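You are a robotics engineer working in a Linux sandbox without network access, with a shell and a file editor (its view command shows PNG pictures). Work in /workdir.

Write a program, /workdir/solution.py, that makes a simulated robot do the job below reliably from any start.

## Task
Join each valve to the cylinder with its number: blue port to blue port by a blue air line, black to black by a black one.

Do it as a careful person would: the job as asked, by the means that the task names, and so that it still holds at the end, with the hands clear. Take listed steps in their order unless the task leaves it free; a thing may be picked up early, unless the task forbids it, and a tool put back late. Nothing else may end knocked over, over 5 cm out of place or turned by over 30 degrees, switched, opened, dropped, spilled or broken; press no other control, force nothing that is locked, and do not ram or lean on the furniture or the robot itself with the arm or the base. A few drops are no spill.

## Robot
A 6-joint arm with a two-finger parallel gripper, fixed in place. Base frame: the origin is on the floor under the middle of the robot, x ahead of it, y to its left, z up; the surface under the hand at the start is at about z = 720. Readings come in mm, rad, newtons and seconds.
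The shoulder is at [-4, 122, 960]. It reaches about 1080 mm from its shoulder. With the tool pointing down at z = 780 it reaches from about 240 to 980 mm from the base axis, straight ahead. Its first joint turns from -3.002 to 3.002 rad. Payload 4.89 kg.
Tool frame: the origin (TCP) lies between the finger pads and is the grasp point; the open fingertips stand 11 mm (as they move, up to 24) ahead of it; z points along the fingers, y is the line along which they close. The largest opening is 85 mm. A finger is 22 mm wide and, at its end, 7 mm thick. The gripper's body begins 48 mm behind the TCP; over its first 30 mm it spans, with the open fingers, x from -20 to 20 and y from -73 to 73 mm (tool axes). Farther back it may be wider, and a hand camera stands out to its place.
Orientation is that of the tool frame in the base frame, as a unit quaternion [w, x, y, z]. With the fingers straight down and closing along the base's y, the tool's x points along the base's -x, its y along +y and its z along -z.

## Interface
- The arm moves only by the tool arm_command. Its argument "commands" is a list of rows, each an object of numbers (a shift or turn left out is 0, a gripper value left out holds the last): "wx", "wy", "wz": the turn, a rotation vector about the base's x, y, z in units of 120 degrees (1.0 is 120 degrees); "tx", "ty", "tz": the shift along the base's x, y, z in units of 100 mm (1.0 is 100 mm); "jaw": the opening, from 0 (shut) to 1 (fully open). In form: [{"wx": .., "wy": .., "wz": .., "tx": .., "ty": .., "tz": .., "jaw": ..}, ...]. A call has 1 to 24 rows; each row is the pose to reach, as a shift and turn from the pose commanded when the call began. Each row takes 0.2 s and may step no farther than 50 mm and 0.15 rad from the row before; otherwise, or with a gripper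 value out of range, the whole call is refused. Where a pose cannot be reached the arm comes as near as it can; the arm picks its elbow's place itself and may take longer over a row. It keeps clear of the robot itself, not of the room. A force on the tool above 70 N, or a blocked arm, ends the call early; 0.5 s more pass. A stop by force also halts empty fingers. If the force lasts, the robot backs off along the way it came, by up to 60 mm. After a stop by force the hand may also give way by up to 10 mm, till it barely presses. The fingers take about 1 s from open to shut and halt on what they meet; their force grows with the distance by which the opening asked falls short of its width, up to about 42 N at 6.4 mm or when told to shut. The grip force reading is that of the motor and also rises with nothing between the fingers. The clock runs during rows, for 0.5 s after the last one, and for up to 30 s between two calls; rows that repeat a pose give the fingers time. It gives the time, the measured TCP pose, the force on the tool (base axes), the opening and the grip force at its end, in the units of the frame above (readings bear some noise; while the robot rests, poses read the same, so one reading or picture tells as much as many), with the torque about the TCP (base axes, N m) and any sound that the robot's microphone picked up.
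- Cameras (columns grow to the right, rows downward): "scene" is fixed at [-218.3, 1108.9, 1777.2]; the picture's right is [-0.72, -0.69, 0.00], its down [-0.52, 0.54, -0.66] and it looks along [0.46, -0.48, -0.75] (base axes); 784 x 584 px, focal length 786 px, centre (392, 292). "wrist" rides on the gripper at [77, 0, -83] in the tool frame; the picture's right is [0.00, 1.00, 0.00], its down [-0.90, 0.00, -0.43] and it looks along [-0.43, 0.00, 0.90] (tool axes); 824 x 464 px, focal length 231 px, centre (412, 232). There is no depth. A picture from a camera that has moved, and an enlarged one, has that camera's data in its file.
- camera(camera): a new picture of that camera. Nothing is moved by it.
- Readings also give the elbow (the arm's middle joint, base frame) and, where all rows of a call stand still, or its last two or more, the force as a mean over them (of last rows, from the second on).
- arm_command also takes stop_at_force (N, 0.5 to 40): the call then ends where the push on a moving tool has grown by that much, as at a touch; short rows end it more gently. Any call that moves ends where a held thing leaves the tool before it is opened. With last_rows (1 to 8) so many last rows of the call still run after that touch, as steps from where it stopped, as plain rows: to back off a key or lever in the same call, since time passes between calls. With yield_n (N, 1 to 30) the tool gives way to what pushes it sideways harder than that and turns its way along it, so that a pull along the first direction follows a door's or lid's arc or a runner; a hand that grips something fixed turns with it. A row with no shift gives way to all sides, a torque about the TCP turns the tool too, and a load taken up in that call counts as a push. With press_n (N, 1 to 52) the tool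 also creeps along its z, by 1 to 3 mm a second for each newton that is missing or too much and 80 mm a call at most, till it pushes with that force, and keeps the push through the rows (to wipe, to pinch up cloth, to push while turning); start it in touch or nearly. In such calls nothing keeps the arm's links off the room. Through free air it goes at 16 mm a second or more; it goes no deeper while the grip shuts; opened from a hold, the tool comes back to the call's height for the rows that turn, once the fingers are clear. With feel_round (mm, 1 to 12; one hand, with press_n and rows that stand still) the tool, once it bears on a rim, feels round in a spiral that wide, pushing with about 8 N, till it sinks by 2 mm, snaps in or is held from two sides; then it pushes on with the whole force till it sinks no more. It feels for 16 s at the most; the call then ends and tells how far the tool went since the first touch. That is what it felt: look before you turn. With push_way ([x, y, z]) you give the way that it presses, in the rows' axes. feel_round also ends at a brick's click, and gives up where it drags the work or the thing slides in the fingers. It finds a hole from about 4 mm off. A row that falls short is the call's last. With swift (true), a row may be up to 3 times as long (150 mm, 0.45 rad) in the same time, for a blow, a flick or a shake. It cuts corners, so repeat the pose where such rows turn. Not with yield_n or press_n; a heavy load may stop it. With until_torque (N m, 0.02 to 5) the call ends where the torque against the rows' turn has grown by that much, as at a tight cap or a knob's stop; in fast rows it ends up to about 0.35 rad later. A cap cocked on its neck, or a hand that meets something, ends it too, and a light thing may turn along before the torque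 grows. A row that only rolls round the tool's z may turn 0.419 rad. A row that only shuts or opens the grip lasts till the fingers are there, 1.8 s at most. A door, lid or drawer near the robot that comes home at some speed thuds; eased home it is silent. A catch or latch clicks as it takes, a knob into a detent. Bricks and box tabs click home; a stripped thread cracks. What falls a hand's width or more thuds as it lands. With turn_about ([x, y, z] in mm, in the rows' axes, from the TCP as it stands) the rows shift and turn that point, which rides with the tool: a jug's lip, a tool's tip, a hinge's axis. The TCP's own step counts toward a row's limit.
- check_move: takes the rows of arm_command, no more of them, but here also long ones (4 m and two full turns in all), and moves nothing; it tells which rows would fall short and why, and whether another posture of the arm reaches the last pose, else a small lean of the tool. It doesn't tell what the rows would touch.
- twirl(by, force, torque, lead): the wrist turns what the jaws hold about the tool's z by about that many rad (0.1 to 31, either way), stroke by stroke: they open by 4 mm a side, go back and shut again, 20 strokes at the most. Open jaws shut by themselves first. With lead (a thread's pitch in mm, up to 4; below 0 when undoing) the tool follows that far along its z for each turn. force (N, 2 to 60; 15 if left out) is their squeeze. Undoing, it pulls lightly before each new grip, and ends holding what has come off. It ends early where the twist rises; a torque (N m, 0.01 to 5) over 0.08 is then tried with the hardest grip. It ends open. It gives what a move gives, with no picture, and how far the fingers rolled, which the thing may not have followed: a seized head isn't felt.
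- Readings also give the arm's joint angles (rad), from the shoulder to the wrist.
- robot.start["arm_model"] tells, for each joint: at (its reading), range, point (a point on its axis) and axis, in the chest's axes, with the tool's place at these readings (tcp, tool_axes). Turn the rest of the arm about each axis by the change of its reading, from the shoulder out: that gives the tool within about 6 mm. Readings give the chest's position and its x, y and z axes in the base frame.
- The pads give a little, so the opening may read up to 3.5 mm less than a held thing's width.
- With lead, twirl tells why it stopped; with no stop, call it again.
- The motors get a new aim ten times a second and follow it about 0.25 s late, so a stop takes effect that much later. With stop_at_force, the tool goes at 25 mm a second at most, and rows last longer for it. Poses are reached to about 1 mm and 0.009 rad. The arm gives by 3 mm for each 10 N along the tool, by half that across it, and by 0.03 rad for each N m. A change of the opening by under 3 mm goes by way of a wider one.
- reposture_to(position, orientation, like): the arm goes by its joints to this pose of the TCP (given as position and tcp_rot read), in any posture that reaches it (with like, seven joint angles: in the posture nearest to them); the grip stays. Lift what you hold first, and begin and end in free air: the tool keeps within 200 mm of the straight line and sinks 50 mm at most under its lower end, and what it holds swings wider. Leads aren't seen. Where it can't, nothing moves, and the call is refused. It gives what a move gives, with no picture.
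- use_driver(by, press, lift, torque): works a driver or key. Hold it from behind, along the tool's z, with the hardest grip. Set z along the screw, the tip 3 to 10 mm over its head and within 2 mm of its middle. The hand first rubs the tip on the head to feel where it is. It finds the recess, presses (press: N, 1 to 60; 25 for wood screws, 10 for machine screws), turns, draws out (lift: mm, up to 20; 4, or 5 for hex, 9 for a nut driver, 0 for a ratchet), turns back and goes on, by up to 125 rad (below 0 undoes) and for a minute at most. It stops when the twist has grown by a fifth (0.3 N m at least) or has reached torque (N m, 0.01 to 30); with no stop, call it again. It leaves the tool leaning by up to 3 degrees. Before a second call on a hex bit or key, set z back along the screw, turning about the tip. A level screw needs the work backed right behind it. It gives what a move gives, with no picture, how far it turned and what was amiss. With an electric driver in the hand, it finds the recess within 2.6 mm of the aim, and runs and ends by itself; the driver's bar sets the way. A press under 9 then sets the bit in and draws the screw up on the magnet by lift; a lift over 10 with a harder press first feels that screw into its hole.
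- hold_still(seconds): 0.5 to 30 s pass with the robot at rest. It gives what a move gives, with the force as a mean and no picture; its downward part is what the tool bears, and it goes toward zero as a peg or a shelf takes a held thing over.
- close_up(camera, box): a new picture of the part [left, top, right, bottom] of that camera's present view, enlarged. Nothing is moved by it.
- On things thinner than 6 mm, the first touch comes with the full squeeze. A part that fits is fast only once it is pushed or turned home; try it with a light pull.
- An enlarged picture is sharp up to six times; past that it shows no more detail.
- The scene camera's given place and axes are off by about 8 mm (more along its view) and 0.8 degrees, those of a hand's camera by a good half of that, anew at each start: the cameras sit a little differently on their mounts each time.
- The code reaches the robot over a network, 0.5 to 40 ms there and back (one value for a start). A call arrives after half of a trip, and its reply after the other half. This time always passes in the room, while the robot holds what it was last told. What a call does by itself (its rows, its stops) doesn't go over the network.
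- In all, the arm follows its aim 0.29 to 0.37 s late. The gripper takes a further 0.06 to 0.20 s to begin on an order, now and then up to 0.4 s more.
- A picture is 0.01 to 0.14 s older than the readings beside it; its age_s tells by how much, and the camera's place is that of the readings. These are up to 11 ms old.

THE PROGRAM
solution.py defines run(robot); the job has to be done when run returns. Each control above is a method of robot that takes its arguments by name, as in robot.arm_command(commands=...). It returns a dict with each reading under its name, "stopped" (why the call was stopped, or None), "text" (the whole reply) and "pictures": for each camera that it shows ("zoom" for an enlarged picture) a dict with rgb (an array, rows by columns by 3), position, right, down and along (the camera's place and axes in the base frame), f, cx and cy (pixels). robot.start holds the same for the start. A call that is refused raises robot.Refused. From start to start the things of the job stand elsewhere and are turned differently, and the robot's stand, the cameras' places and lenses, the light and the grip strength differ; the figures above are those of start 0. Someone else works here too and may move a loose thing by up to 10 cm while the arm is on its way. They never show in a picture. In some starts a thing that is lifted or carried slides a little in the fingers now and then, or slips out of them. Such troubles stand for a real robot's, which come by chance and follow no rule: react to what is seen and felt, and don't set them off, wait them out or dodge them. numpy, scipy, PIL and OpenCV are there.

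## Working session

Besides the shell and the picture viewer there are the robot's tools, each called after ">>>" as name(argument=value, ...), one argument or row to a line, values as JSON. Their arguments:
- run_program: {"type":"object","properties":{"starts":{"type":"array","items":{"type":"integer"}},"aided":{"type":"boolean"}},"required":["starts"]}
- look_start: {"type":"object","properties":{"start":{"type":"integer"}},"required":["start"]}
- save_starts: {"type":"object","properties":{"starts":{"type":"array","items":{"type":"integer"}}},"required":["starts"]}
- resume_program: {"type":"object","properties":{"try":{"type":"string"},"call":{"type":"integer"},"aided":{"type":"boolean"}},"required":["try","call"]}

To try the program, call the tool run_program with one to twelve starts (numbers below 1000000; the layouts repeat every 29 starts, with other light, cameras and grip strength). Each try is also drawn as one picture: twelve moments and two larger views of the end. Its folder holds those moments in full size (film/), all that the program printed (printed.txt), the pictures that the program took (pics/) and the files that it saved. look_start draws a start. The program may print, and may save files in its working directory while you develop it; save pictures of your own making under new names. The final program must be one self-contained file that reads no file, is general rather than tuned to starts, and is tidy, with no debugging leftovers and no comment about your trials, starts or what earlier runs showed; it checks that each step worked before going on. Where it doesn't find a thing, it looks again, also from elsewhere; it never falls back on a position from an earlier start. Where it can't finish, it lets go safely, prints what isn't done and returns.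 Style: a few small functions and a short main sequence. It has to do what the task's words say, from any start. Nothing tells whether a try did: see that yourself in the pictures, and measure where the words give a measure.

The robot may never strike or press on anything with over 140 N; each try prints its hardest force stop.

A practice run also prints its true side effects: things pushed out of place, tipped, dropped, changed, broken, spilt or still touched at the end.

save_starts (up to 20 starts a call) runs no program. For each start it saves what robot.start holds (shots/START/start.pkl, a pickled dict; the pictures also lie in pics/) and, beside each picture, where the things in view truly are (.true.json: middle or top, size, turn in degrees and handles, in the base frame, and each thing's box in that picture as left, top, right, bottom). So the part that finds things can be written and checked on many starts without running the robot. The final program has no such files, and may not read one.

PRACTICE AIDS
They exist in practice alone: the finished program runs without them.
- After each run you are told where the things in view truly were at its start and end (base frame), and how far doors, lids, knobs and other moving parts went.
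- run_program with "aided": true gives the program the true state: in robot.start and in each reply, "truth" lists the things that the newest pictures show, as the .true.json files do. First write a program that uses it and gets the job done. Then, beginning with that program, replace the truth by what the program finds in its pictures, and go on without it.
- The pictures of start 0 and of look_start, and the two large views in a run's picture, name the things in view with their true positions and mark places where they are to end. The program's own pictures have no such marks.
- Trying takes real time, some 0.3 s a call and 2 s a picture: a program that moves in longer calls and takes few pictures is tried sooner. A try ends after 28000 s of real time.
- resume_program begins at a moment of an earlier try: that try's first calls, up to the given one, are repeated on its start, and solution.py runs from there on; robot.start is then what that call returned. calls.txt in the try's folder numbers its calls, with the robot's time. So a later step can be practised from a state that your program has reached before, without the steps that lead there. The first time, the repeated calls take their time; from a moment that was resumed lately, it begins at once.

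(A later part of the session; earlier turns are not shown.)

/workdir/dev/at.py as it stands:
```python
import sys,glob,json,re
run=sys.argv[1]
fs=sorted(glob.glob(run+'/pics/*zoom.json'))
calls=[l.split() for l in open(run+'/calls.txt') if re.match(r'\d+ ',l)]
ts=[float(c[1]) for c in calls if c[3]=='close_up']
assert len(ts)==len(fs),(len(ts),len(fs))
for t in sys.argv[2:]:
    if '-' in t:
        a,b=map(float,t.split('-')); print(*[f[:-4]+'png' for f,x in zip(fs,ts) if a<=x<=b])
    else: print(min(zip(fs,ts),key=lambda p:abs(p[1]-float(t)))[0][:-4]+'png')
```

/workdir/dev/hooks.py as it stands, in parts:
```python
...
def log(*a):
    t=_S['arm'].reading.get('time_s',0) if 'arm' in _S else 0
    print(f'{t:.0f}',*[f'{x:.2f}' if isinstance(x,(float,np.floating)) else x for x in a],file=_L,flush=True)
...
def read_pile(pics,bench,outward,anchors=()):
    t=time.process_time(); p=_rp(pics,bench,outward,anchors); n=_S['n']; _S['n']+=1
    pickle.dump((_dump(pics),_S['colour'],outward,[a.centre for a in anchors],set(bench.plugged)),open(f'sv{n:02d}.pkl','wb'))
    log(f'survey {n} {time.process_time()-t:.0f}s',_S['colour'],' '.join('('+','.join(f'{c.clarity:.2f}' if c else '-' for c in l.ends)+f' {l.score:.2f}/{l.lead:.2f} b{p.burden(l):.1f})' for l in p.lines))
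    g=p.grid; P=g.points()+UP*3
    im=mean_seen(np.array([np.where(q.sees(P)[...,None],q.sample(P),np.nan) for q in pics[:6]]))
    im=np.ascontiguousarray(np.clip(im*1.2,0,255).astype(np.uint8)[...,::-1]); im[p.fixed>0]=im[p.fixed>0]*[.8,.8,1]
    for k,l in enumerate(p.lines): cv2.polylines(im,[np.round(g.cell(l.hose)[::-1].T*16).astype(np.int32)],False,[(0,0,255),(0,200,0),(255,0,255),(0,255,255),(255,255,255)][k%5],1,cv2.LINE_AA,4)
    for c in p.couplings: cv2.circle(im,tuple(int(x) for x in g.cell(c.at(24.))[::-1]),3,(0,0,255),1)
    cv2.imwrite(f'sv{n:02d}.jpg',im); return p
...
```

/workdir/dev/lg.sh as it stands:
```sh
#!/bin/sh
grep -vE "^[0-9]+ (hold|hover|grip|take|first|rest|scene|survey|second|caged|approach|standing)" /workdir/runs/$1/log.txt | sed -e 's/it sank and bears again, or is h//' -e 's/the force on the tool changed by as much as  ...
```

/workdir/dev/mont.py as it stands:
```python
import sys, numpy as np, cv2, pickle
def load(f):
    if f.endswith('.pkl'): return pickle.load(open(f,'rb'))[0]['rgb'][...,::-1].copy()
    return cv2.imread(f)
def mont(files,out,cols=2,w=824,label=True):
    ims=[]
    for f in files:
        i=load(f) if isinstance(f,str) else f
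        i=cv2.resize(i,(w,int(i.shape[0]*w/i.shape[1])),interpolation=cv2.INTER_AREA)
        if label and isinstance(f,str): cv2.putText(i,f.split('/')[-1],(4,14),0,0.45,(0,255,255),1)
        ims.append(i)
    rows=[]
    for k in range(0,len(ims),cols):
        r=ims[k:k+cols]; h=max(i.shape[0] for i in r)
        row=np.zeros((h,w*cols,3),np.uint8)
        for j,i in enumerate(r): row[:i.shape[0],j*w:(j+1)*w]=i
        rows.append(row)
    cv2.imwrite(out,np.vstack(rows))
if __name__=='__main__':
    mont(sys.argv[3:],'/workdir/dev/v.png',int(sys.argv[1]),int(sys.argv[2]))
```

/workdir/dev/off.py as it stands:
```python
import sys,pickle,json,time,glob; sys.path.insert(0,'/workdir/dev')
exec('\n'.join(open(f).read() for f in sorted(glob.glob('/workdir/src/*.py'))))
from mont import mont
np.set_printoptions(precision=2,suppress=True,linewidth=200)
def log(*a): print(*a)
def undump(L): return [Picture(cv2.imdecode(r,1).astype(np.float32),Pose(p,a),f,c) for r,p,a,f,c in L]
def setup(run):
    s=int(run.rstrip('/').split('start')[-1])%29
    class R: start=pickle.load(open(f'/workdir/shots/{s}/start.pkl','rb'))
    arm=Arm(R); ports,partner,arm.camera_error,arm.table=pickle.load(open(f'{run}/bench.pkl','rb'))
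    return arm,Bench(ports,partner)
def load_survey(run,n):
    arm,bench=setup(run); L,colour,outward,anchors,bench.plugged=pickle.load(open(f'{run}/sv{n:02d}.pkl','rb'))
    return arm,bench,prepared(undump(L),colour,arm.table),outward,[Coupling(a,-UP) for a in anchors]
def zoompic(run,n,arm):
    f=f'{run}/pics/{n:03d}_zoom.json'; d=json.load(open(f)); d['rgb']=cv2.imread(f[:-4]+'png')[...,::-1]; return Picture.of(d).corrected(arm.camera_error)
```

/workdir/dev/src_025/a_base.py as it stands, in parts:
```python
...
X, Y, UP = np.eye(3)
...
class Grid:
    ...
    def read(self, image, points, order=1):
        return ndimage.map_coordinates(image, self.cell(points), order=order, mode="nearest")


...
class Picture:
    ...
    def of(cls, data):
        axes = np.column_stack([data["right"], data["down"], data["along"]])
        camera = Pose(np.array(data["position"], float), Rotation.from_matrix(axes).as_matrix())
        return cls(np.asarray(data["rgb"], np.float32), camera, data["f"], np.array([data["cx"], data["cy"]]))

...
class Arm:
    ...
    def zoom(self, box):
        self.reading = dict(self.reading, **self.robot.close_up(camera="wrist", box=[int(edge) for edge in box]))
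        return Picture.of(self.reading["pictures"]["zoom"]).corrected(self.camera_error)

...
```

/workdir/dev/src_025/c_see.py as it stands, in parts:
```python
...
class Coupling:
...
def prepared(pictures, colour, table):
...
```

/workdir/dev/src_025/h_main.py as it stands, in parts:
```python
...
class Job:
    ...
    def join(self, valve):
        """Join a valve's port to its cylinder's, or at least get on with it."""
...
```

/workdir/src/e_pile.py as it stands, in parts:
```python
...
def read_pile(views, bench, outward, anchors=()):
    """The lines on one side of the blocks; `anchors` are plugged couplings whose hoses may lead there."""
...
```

View /workdir/dev/v.png

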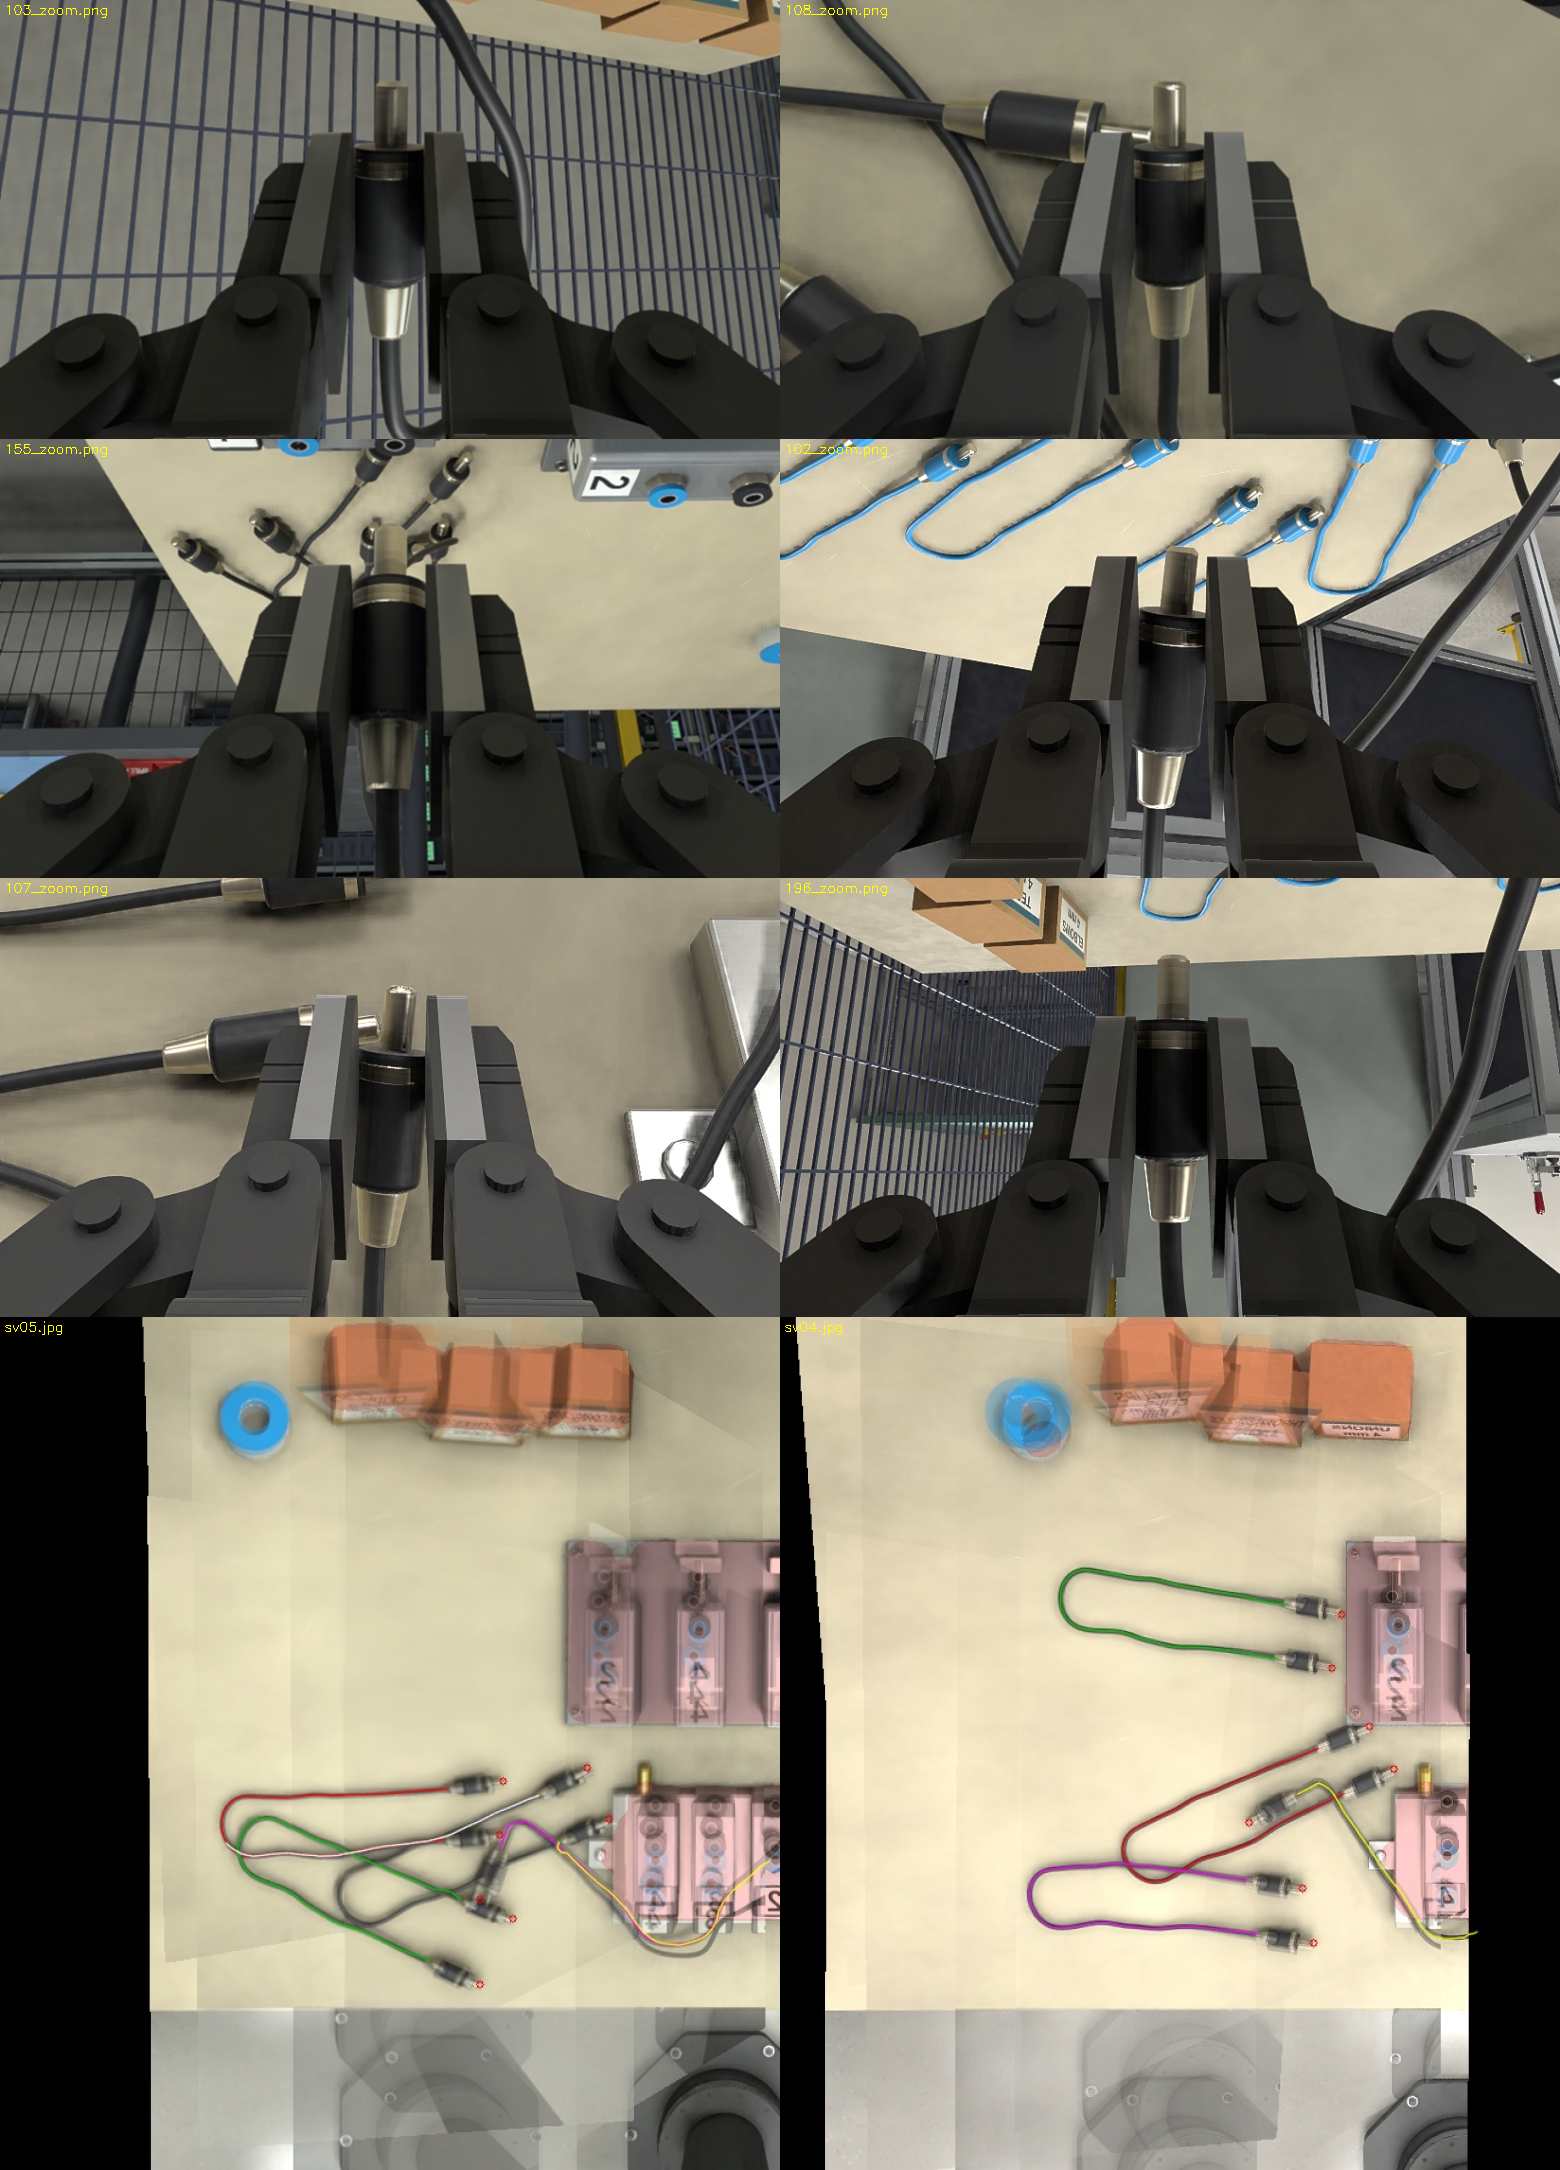

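```bash
cd /workdir; cat > dev/t23.py <<'E'
import re,glob,sys,numpy as np,pickle
np.set_printoptions(precision=2,suppress=True,linewidth=200)
for f in sorted(glob.glob(f'runs/{sys.argv[1]}*/log.txt')):
    L=open(f).read().splitlines(); o=[]
    for c in('black','blue'):
        v=[float(x) for l in L if ' survey ' in l and c in l for m in re.findall(r'\((\S+),(\S+) ',l) for x in m if x not in('-','0.00')]
        o.append(np.percentile(v,[5,50]) if v else None)
    h=[float(l.split()[2]) for l in L if ' hold ' in l]; hv=[float(l.split()[3]) for l in L if ' hover ' in l]
    b=pickle.load(open(f[:-7]+'bench.pkl','rb'))
    print(f[5:-8],*o,'hold',np.percentile(h,[5,50]) if h else None,'hover',np.percentile(hv,[50,90]) if hv else None,b[2][:3],b[2][3:]*57.3)
E
python3 dev/t23.py 028;python3 dev/t23.py 024; R=runs/028_start133;  python3 dev/mont.py 2 780 $(python3 dev/at.py $R 528-546 | cut -d' ' -f1-6)
```

```text
028_start100 [0.34 0.38] [0.33 0.4 ] hold [0.38 0.46] hover [0.58 1.17] [-5.32  1.16 -2.95] [-0.01 -0.2   0.24]
028_start108 [0.39 0.44] [0.36 0.43] hold [0.38 0.48] hover [0.65 1.19] [-2.87 -0.02 -2.73] [ 0.35 -0.03  0.19]
028_start112 [0.56 0.59] [0.52 0.58] hold [0.41 0.55] hover [0.37 1.23] [  3.23  -2.8  -16.61] [-0.06 -0.33  0.08]
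028_start115 [0.49 0.51] [0.46 0.53] hold [0.42 0.49] hover [0.72 0.99] [ 5.27  1.53 -3.05] [-0.7  -0.34  0.38]
028_start116 [0.47 0.52] [0.44 0.49] hold [0.41 0.49] hover [0.36 0.63] [6.49 1.03 3.38] [ 0.17 -0.28  0.36]
028_start121 [0.46 0.5 ] [0.46 0.51] hold [0.4  0.52] hover [0.52 0.85] [-2.32 -0.19  2.32] [-0.31  0.37 -0.07]
028_start123 [0.56 0.6 ] [0.49 0.57] hold [0.43 0.55] hover [0.45 0.77] [-3.57 -1.41 -6.47] [-0.35  0.13 -0.18]
028_start130 [0.51 0.56] [0.48 0.51] hold [0.38 0.54] hover [0.46 0.76] [ 1.62 -1.72 -7.15] [-0.44 -0.13 -0.22]
028_start132 [0.41 0.48] [0.44 0.49] hold [0.27 0.51] hover [1.22 1.87] [-0.35 -1.32 -5.78] [-0.37 -0.18 -0.02]
028_start133 [0.37 0.43] [0.41 0.45] hold [0.36 0.49] hover [0.55 1.1 ] [ 4.25  1.02 -0.35] [-0.1  -0.07  0.34]
028_start158 [0.39 0.45] [0.4  0.46] hold [0.33 0.47] hover [0.52 0.85] [-0.6   2.62  3.28] [-0.17  0.12 -0.07]
028_start34 [0.51 0.53] [0.47 0.54] hold [0.41 0.5 ] hover [0.5  0.87] [ 4.94 -3.52 11.14] [-0.3   0.57 -0.26]
024_start32 [0.48 0.53] [0.45 0.51] hold [0.39 0.51] hover [0.55 1.43] [-4.13  3.1   2.54] [ 0.04 -0.25  0.57]
024_start34 None None hold None hover None [ 4.91 -3.32 11.29] [-0.26  0.57 -0.26]
024_start39 [0.4  0.45] [0.4  0.45] hold [0.45 0.51] hover [0.92 1.78] [-0.87 -1.53  4.37] [-0.19  0.16  0.11]
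024_start47 [0.49 0.55] [0.47 0.53] hold [0.4  0.49] hover [0.75 0.97] [-1.96 -0.95  9.13] [-0.01  0.16  0.47]
024_start48 [0.51 0.54] [0.45 0.52] hold [0.45 0.51] hover [0.38 0.74] [-0.76 -0.19  9.13] [ 0.05 -0.39 -0.28]
024_start49 [0.45 0.5 ] [0.44 0.49] hold [0.42 0.51] hover [0.67 1.17] [-0.65  1.83  6.  ] [-0.26  0.41 -0.08]
024_start52 [0.49 0.53] [0.43 0.48] hold [0.33 0.54] hover [0.47 0.76] [ 2.28 -1.56 -4.85] [ 0.33  0.11 -0.45]
024_start53 [0.49 0.53] [0.45 0.54] hold [0.47 0.53] hover [0.54 1.13] [-2.81  5.27  6.08] [ 0.22 -0.04  0.04]
024_start55 [0.46 0.51] [0.47 0.49] hold [0.46 0.53] hover [0.78 1.2 ] [-0.5  -2.14 -1.96] [-0.14 -0.17  0.14]
024_start56 [0.32 0.58] [0.53 0.59] hold [0.38 0.52] hover [0.48 1.03] [  0.34   1.77 -18.78] [-0.32 -0.05 -0.45]
024_start57 [0.39 0.43] [0.39 0.48] hold [0.38 0.48] hover [0.88 1.12] [-1.51  2.59  2.32] [-0.2   0.22 -0.01]
024_start70 [0.42 0.48] [0.39 0.45] hold [0.33 0.51] hover [0.7  1.29] [ 2.28 -1.82 -4.55] [0.14 0.09 0.42]
```

View /workdir/dev/v.png

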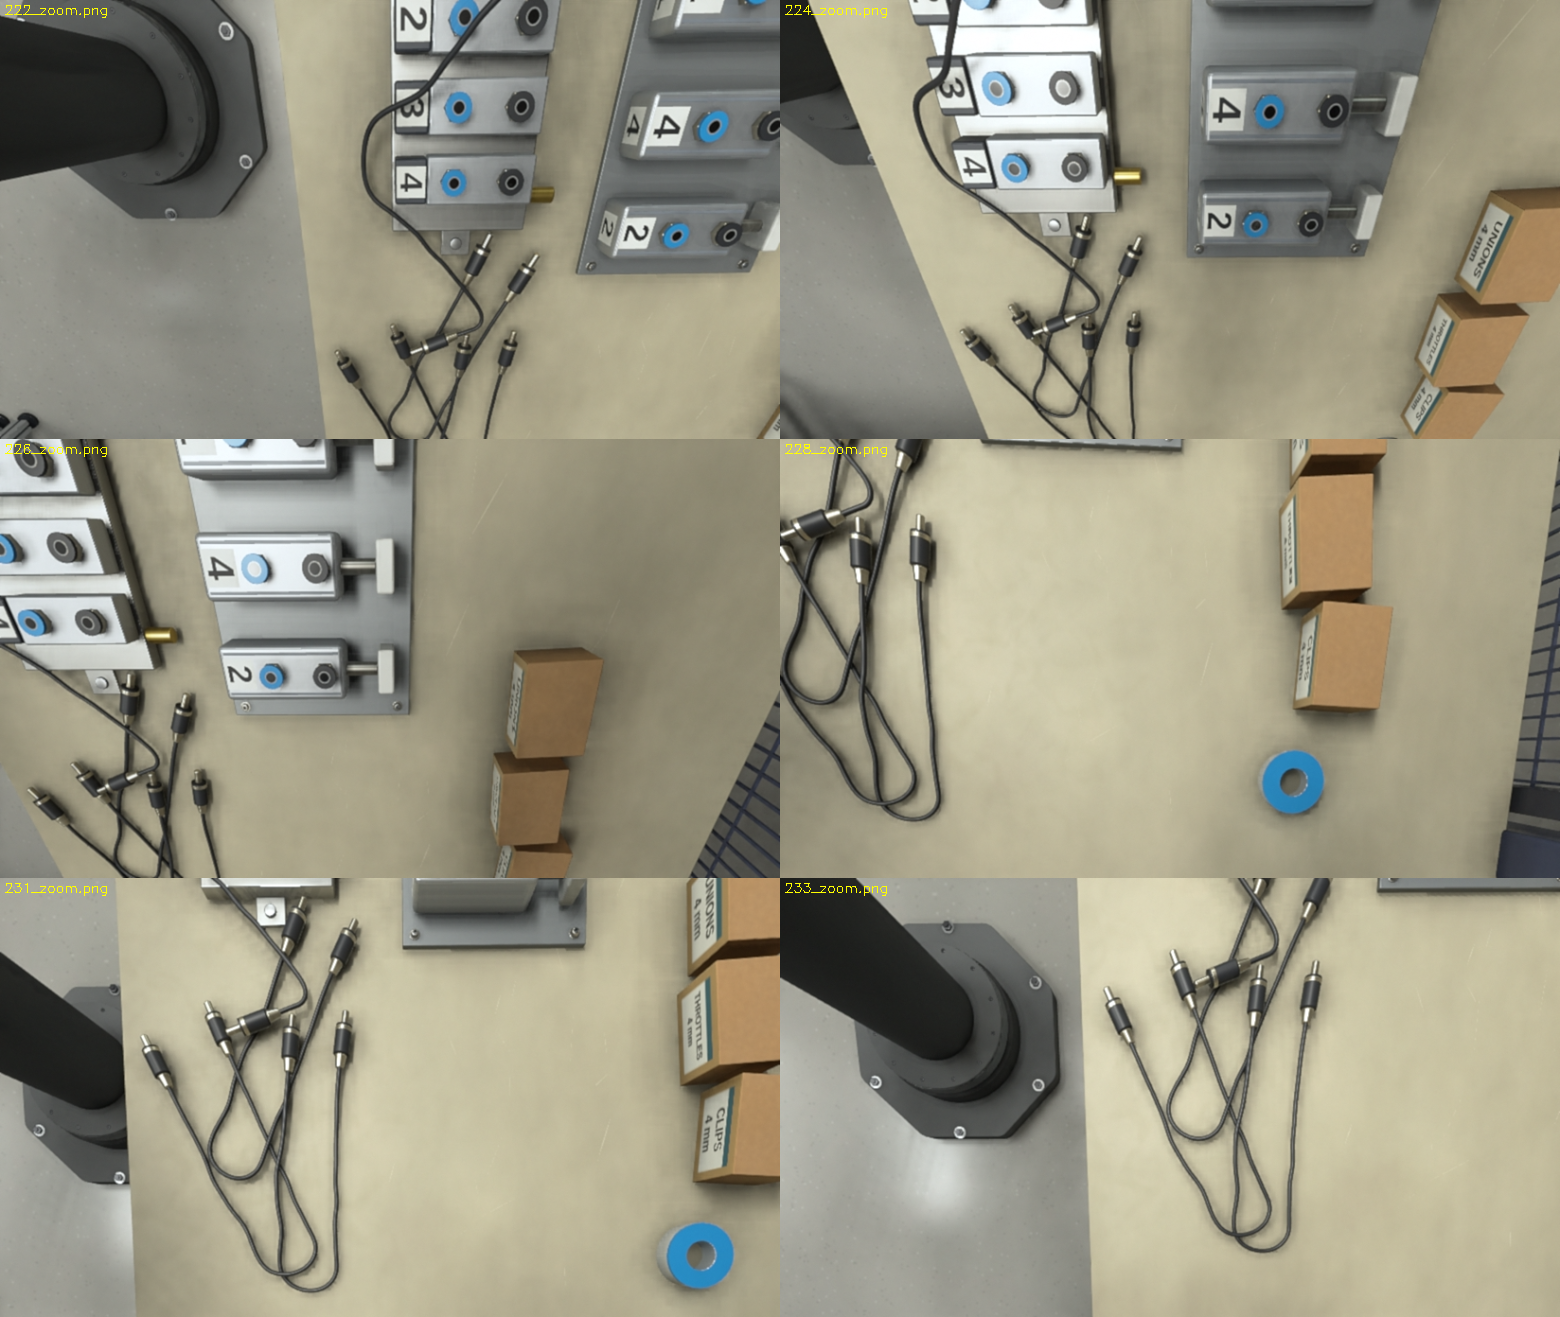

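```bash
cd /workdir; f(){ echo "== $1"; cut -c1-175 runs/028_start$1/log.txt | sed -e 's/the force on the tool changed by as much as was asked; the commanded p//' | awk -v a=$2 -v b=$3 '$1>=a && $1<=b'; }; f 133 1030 1370;  f 112 1290 1830
```

```text
== 133
1046 web 6 5 5391 {}
1046 first []
1046 draw [ 104.  -197.7] [  -9.6 -109.6]
1066 stopped stopped in row 24: o [ 0.3  0.6 -0.1] [503.7 238.6 744.1]
1068 pinch 3.40 [-1.   0.2  0.3]
1076 lifted 3.40 [ 84.  -70.4   7. ]
1103 web 7 5 5471 {'102': 1}
1120 survey 9 7s black (0.42,- 0.59/0.00 b0.0)
1120 first [3.3]
1120 take 32 0 24.00 True 6.18
1131 hover 0.66 0.72
1134 stopped stopped in row 5: os [0.  1.2 1.2] [567.2 222.6 754.6]
1136 grip 0.20 [0.1 0.2 1.6]
1136 TROUBLE the fingers missed the coupling
1164 web 8 5 5378 {'102': 1}
1181 survey 10 8s black (0.39,0.35 0.63/0.43 b0.0)
1181 first []
1181 draw [  97.3 -287.5] [-46.5 -99.7]
1202 stopped stopped in row 24: o [-0.3  0.8  2.6] [574.  181.5 744.2]
1203 pinch 3.40 [1.4 1.6 0.4]
1211 lifted 3.40 [102.2 -37.6   6. ]
1238 web 9 5 5449 {}
1255 survey 11 5s black (0.40,- 0.52/0.00 b0.0)
1255 first [0.5]
1255 take 32 0 24.00 True 3.60
1264 hover 0.63 1.11
1267 stopped stopped in row 6: os [0.5 0.1 1.2] [664.6 181.9 754.1]
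1269 grip 0.00 [-0.4  0.4  3.1]
1269 TROUBLE the fingers missed the coupling
1297 web 10 5 5548 {'102': 1}
1297 standing (0, 1, 3) 96 0.43 2.50
1314 survey 12 5s black (0.42,0.41 0.60/0.40 b0.0)
1314 first [24.5]
1314 take 120 0 17 False 24.06
1322 hover 0.45 0.39
1325 stopped stopped in row 7: os [0.2 0.2 0.6] [640.2 185.9 751.2]
1326 grip 13.50 [0.3 0.  0.1]
1331 hold 0.39 [ 3.6 -0.1 -1.6] 131.24 0.48 [13.3 -0.1 20.8] [ 0.3 -0.6 -0.8]
1338 caged 0.67 [ 1.7 -1.3  0. ] -1.12
1341 grip 13.40 [-0.1  0.1  0.1]
1341 hold 0.49 [ 0.  -0.  -0.1] 31.00 0.22 [-7.2 -0.  19.7] [-0.1  0.1  0.1]
1341 rest [  58. -322.]
1367 approach 2.26 5.10 0.30 wind 89
1367 plug (0, 1, 0) 0 [-3.6 13.5]
== 112
1294 pressed [ 0.1  0.4 -0.3] snap  it sank and bears again, or is h [ 0.1 -0.1  7.4]
1305 scene 13
1317 survey 8 7s blue (0.60,0.56 0.90/0.70 b0.0) (0.61,- 0.69/0.00 b0.0)
1317 second [21.3 98.9] 0.00 None
1317 approach 4.88 15.00 0.80 wind -80
1338 grip 13.60 [ 0.1 -0.5 -0.1]
1341 rest [ 50. 234.]
1377 approach 2.78 1.20 0.30 wind -69
1377 plug (0, 0, 1) 10 [9.9 9.9]
1389 hold 0.58 [-0.8 -0.6 -0.7] 32.79 -0.02 [-6.6 -0.6 21.2] [-0.4 -0.7 -0.8]
1397 hold 0.53 [ 0.3 -0.2  0.4] 33.48 -0.07 [-6.4 -0.7 21.5] [-0.6  0.5  0.1]
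1403 pressed [ 0.  -0.2 -0.5] snap  it sank and bears again, or is h [-0.1  0.7  7.3]
1414 scene 14
1425 survey 9 6s blue (0.58,0.54 0.90/0.70 b0.0) (0.58,- 0.77/0.00 b0.0)
1425 second [ 86.7 160. ] 0.00 6.00
1425 take 76 0 24.00 False 6.00
1439 hover 0.75 0.35
1444 grip 13.40 [-0.3  0.   0. ]
1451 hold 0.42 [-0.4 -0.5  0.4] 73.21 -0.15 [ 3.  -0.5 21.9] [ 0.5  0.2 -0.5]
1457 caged 0.75 [ 0.2 -1.   0. ] 23.65
1460 grip 13.50 [0.1 0.1 0.2]
1460 hold 0.56 [-9.8  0.9 -9.7] 41.54 -1.36 [-16.6   0.9  11.1] [0.1 0.1 0.2]
1470 scene 15
1470 TROUBLE the coupling does not go into its port
1482 hold 0.51 [-0.6 -1.2  0.1] 41.71 -2.73 [-17.1  -0.3  11.2] [-0.3 -0.6 -0.2]
1514 web 8 5 26204 {}
1528 survey 10 7s blue (0.65,0.64 0.89/0.69 b0.0) (0.56,- 0.76/0.00 b0.0)
1528 second [ 89.7 218.9] 0.00 0.00
1528 take 32 0 24.00 True 0.00
1544 hover 0.80 0.32
1550 grip 13.80 [ 0.  -0.1 -0. ]
1560 approach 0.63 1.20 0.30 wind 93
1560 plug (1, 0, 3) -50 [ 3.6 13.5]
1564 hold 0.52 [-0.3 -0.7  0. ] 33.20 0.62 [-8.2 -0.7 21.3] [ 0.3 -0.3 -0.2]
1572 hold 0.56 [-0.2  0.3  0.4] 33.11 0.99 [-8.3 -0.4 21.8] [0.4 0.2 0. ]
1577 pressed [-0.1  0.1 -0.4] snap  it sank and bears again, or is h [-0.7 -0.4  7.1]
1588 scene 16
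1605 web 9 5 27857 {}
1605 first []
1605 TROUBLE no line was found that can be taken
1632 web 10 5 27993 {}
1645 survey 11 7s blue (0.65,0.61 0.89/0.69 b0.0)
1645 first [17.8]
1645 take 48 35 24.00 False 13.47
1658 hover 0.88 0.54
1663 grip 13.60 [0.  0.  1.2]
1672 hold 0.57 [ 4.4 -0.5  4.4] 47.93 0.58 [-1.8 -0.5 25.8] [ 0.  -0.5  0.6]
1678 caged 0.84 [ 8.1 -0.1  0. ] -9.39
1681 grip 13.20 [-1.6  2.1  7.3]
1681 hold 0.61 [6.3 0.6 7.1] 43.25 0.25 [-0.4  0.6 29.7] [-1.6  2.1  7.3]
1681 rest [ 98. 282.]
1716 approach 0.60 0.00 0.00 wind -69
1716 plug (0, 0, 2) 20 [0. 0.]
1729 hold 0.62 [ 0.3 -1.   0.6] 43.81 0.43 [-0.1 -0.5 30.3] [-0.5 -0.4  0. ]
1737 hold 0.63 [-0.1  0.2 -0.4] 45.23 0.58 [-0.2 -0.3 29.9] [ 0.5 -0.2  0.7]
1756 pressed [ 0.7  1.1 -2.4] snap  it sank and bears again, or is h [-0.5 -0.4  7.2]
1768 scene 17
1779 survey 12 4s blue (0.63,- 0.76/0.00 b0.0)
1779 second [ 78.1 143.4] 0.00 6.00
1779 take 76 0 24.00 False 6.00
1788 hover 0.75 0.14
1794 grip 13.60 [-0.  -0.1  0.1]
1801 hold 0.42 [-0.3 -0.6  0.7] 78.48 0.39 [ 0.6 -0.6 22.4] [0.1 0.3 0.3]
1806 caged 0.68 [-6.6  1.8  0. ] 29.95
1810 grip 13.60 [-0.  -0.3  0.5]
1810 hold 0.61 [ 0.4 -0.5  0.3] 42.71 -0.20 [-6.1 -0.5 22.3] [-0.  -0.3  0.5]
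1825 approach 10.76 0.00 0.00 wind 227
1825 plug (1, 0, 0) 10 [ -3.6 -13.5]
```

```bash
cd /workdir; R=runs/028_start133; python3 dev/mont.py 4 390 $R/sv08.jpg $R/sv09.jpg $R/sv10.jpg $R/sv11.jpg $R/sv12.jpg runs/028_start112/sv08.jpg runs/028_start112/sv09.jpg runs/028_start112/sv11.jpg $(python3 dev/at.py $R 1131 1264 1322); grep survey $R/log.txt | sed -n 8,9p
```

```text
790 survey 7 9s black (0.47,0.47 0.57/0.24 b1.3) (0.43,0.41 0.70/0.13 b0.8) (0.46,- 0.59/0.00 b0.5)
970 survey 8 7s black (0.50,0.48 0.67/0.47 b0.0) (0.43,- 0.70/0.00 b0.0)
```

View /workdir/dev/v.png

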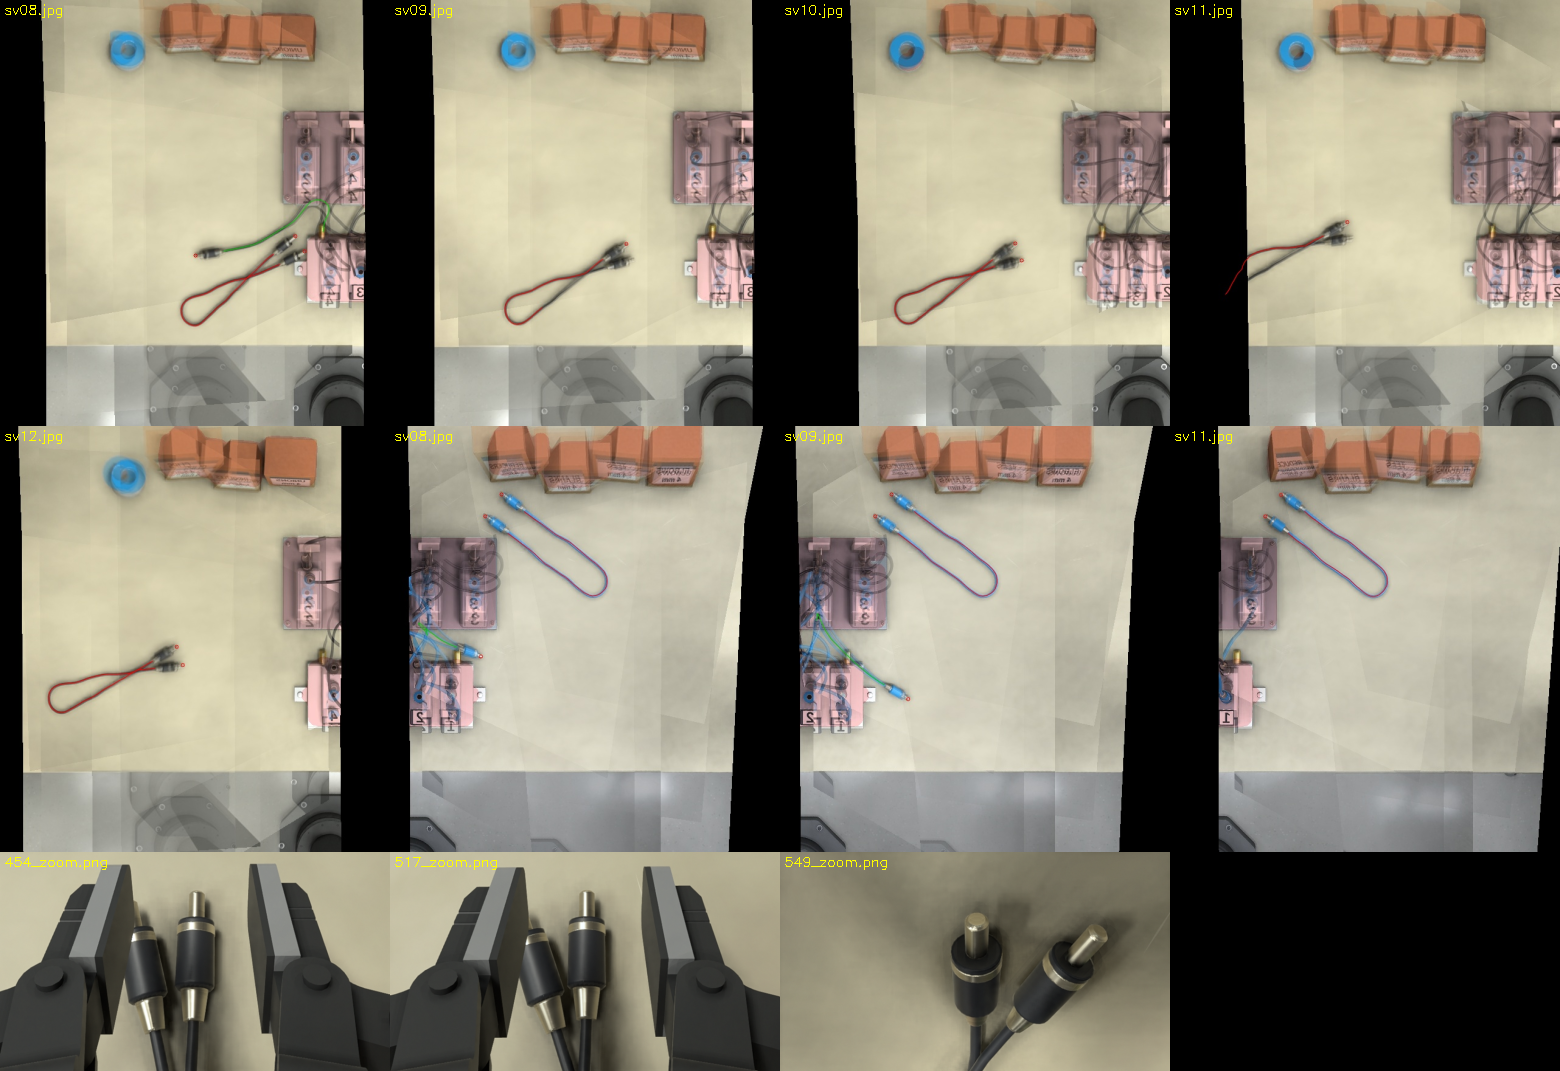

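```bash
cd /workdir; cat > dev/t24.py <<'E'
exec(open('/workdir/dev/off.py').read())
import re
def pic(f):
    d=json.load(open(f[:-3]+'json')); d['rgb']=cv2.imread(f)[...,::-1]; return Picture.of(d)
def crisp(rgb):
    grey=rgb.mean(axis=2)
    fine,coarse=(np.percentile(np.abs(cv2.Laplacian(cv2.GaussianBlur(grey,(0,0),s),-1)),99) for s in (0.7,2.5))
    return fine/coarse
for r in sorted(glob.glob('runs/028*')+glob.glob('runs/024*')):
    L=open(r+'/log.txt').read().splitlines()
    v=[float(x) for l in L if ' survey ' in l for m in re.findall(r'\((\S+),(\S+) ',l) for x in m if x not in('-','0.00')]
    pics=[pic(f) for f in sorted(glob.glob(r+'/pics/*zoom.png'))[1:9]]
    o=[np.median([crisp(p.rgb+k*(p.rgb-cv2.GaussianBlur(p.rgb,(0,0),1.5))) for p in pics]) for k in (0,0.5,1,1.5,2)]
    print(r,f'{np.median(v) if v else 0:.2f}',np.array(o))
E
python3 dev/t24.py | sort -k2
```

```text
runs/024_start34 0.00 [ 6.28  7.68  8.79  9.72 10.47]
runs/028_start100 0.39 [4.21 4.94 5.51 5.98 6.37]
runs/028_start108 0.43 [4.39 5.16 5.75 6.25 6.65]
runs/028_start133 0.43 [5.5  6.68 7.62 8.34 8.94]
runs/024_start57 0.44 [4.76 5.66 6.36 6.94 7.42]
runs/024_start39 0.45 [5.35 6.41 7.24 7.9  8.5 ]
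runs/028_start158 0.46 [4.59 5.42 6.1  6.66 7.1 ]
runs/024_start70 0.47 [6.1  7.4  8.45 9.27 9.94]
runs/028_start116 0.49 [ 6.25  7.58  8.64  9.46 10.13]
runs/028_start132 0.49 [ 7.95 10.01 11.65 12.97 14.  ]
runs/024_start55 0.50 [ 6.23  7.54  8.58  9.42 10.12]
runs/024_start52 0.50 [ 7.64  9.58 11.09 12.27 13.23]
runs/024_start49 0.50 [5.41 6.47 7.3  7.96 8.48]
runs/028_start115 0.51 [ 6.19  7.54  8.57  9.41 10.08]
runs/028_start121 0.51 [ 6.62  8.09  9.19 10.07 10.8 ]
runs/024_start32 0.52 [ 7.18  9.04 10.52 11.62 12.51]
runs/028_start34 0.53 [ 6.36  7.73  8.84  9.7  10.46]
runs/024_start48 0.53 [ 6.71  8.23  9.38 10.31 11.04]
runs/024_start53 0.53 [ 6.94  8.5   9.71 10.66 11.45]
runs/024_start47 0.54 [ 7.01  8.62  9.87 10.87 11.69]
runs/028_start130 0.55 [ 8.03 10.11 11.75 13.06 14.11]
runs/024_start56 0.58 [ 9.05 11.46 13.3  14.8  15.98]
runs/028_start123 0.58 [ 9.2  11.71 13.76 15.37 16.69]
runs/028_start112 0.59 [ 8.21 10.4  12.14 13.6  14.77]
```

```bash
cd /workdir; cat > dev/t25.py <<'E'
exec(open('/workdir/dev/off.py').read())
from multiprocessing import Pool
def job(a):
    run,n,k,sg=a
    arm,bench=setup(run); L,colour,outward,anchors,bench.plugged=pickle.load(open(f'{run}/sv{n:02d}.pkl','rb'))
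    pics=[replace(p,rgb=np.clip(p.rgb+k*(p.rgb-cv2.GaussianBlur(p.rgb,(0,0),sg)),0,255)) for p in undump(L)]
    p=read_pile(prepared(pics,colour,arm.table),bench,outward,[Coupling(a,-UP) for a in anchors])
    return f'{run[-8:]} {n} k{k} s{sg} {colour} '+' '.join('('+','.join(f'{c.clarity:.2f}' if c else '-' for c in l.ends)+f' {l.score:.2f}/{l.lead:.2f})' for l in p.lines)
cases=[('runs/028_start133',n) for n in (3,5,9,11)]+[('runs/028_start100',n) for n in (0,2,5,6)]
with Pool(4) as P:
    for r in P.imap(job,[(r,n,k,s) for r,n in cases for k,s in [(0,1.5),(1,1.5),(2,1.5),(1.2,2.2)]]): print(r)
E
nproc; OMP_NUM_THREADS=1 python3 dev/t25.py
```

```text
2
start133 3 k0 s1.5 black (0.43,0.42 0.58/0.04) (0.41,0.40 0.57/0.27) (0.39,- 0.70/0.00)
start133 3 k1 s1.5 black (0.54,0.53 0.63/0.17) (0.53,0.49 0.58/0.35) (0.49,0.45 0.70/0.17) (0.35,- 0.59/0.00) (0.32,- 0.64/0.00)
start133 3 k2 s1.5 black (0.61,0.56 0.59/0.30) (0.60,0.59 0.63/0.17) (0.56,0.55 0.72/0.17) (0.57,- 0.55/0.00) (0.37,- 0.66/0.00) (0.35,- 0.57/0.00)
start133 3 k1.2 s2.2 black (0.58,0.53 0.63/0.38) (0.58,0.58 0.67/0.17) (0.54,0.49 0.75/0.17) (0.56,- 0.54/0.00) (0.35,- 0.67/0.00) (0.34,- 0.65/0.00) (0.33,- 0.67/0.00)
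start133 5 k0 s1.5 black (0.42,0.40 0.58/0.20) (0.36,0.36 0.55/0.20) (0.45,- 0.58/0.00) (0.44,- 0.54/0.00) (0.44,- 0.58/0.00)
start133 5 k1 s1.5 black (0.56,0.50 0.35/0.06) (0.51,0.47 0.55/0.06) (0.54,- 0.62/0.00) (0.53,- 0.57/0.00) (0.31,- 0.55/0.00)
start133 5 k2 s1.5 black (0.60,0.60 0.33/0.13) (0.57,0.55 0.65/0.18) (0.53,0.45 0.61/0.18) (0.64,- 0.61/0.00) (0.36,- 0.56/0.00) (0.33,- 0.57/0.00)
start133 5 k1.2 s2.2 black (0.58,0.58 0.34/0.12) (0.56,0.54 0.68/0.17) (0.51,0.45 0.62/0.17) (0.61,- 0.63/0.00) (0.35,- 0.62/0.00) (0.34,- 0.62/0.00)
start133 9 k0 s1.5 black (0.42,- 0.59/0.00)
start133 9 k1 s1.5 black (0.53,0.47 0.61/0.41)
start133 9 k2 s1.5 black (0.40,0.38 0.39/0.19) (0.56,- 0.64/0.00) (0.41,- 0.44/0.00) (0.33,- 0.44/0.00)
start133 9 k1.2 s2.2 black (0.53,- 0.67/0.00) (0.40,- 0.61/0.00) (0.39,- 0.43/0.00)
start133 11 k0 s1.5 black (0.40,- 0.52/0.00)
start133 11 k1 s1.5 black (0.52,0.51 0.36/0.02) (0.33,- 0.43/0.00)
start133 11 k2 s1.5 black (0.58,0.58 0.41/0.21) (0.37,- 0.35/0.00) (0.32,- 0.43/0.00)
start133 11 k1.2 s2.2 black (0.53,0.37 0.34/0.01) (0.55,- 0.52/0.00)
start100 0 k0 s1.5 black (0.47,0.46 0.59/0.39) (0.38,0.37 0.58/0.38) (0.38,0.33 0.61/0.41) (0.34,0.34 0.66/0.46)
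start100 0 k1 s1.5 black (0.55,0.54 0.63/0.43) (0.47,0.45 0.63/0.43) (0.46,0.41 0.67/0.47) (0.42,0.42 0.71/0.51)
start100 0 k2 s1.5 black (0.63,0.60 0.65/0.45) (0.55,0.47 0.71/0.51) (0.54,0.53 0.67/0.47) (0.49,0.49 0.75/0.55)
start100 0 k1.2 s2.2 black (0.62,0.61 0.67/0.47) (0.53,0.45 0.72/0.52) (0.52,0.50 0.69/0.49) (0.48,0.47 0.75/0.55)
start100 2 k0 s1.5 black (0.50,0.47 0.64/0.44) (0.37,0.36 0.58/0.38) (0.35,- 0.58/0.00)
start100 2 k1 s1.5 black (0.59,0.58 0.70/0.50) (0.46,0.45 0.65/0.45) (0.45,- 0.62/0.00)
start100 2 k2 s1.5 black (0.67,0.66 0.72/0.52) (0.52,0.51 0.68/0.48) (0.52,- 0.63/0.00)
start100 2 k1.2 s2.2 black (0.65,0.63 0.74/0.54) (0.50,0.50 0.70/0.50) (0.50,- 0.63/0.00)
start100 5 k0 s1.5 blue (0.43,0.41 0.77/0.49) (0.40,0.40 0.81/0.61) (0.38,0.38 0.79/0.59) (0.37,0.37 0.75/0.49)
start100 5 k1 s1.5 blue (0.53,0.50 0.81/0.45) (0.50,0.50 0.85/0.65) (0.48,0.48 0.83/0.63) (0.47,0.47 0.75/0.45)
start100 5 k2 s1.5 blue (0.61,0.58 0.83/0.46) (0.57,0.57 0.87/0.67) (0.56,0.56 0.86/0.66) (0.54,0.54 0.75/0.46) (0.31,- 0.40/0.00)
start100 5 k1.2 s2.2 blue (0.59,0.56 0.83/0.46) (0.56,0.56 0.88/0.68) (0.54,0.54 0.86/0.66) (0.53,0.52 0.78/0.46)
start100 6 k0 s1.5 blue (0.44,0.41 0.79/0.46) (0.42,0.41 0.79/0.46) (0.39,0.37 0.80/0.60) (0.36,- 0.61/0.00)
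start100 6 k1 s1.5 blue (0.54,0.51 0.81/0.45) (0.52,0.51 0.83/0.45) (0.48,0.48 0.85/0.65) (0.48,- 0.68/0.00)
start100 6 k2 s1.5 blue (0.64,0.60 0.83/0.33) (0.60,0.59 0.79/0.33) (0.55,0.55 0.87/0.67) (0.57,- 0.63/0.00)
start100 6 k1.2 s2.2 blue (0.61,0.58 0.83/0.48) (0.58,0.57 0.82/0.48) (0.53,0.53 0.87/0.67) (0.54,- 0.62/0.00)
```

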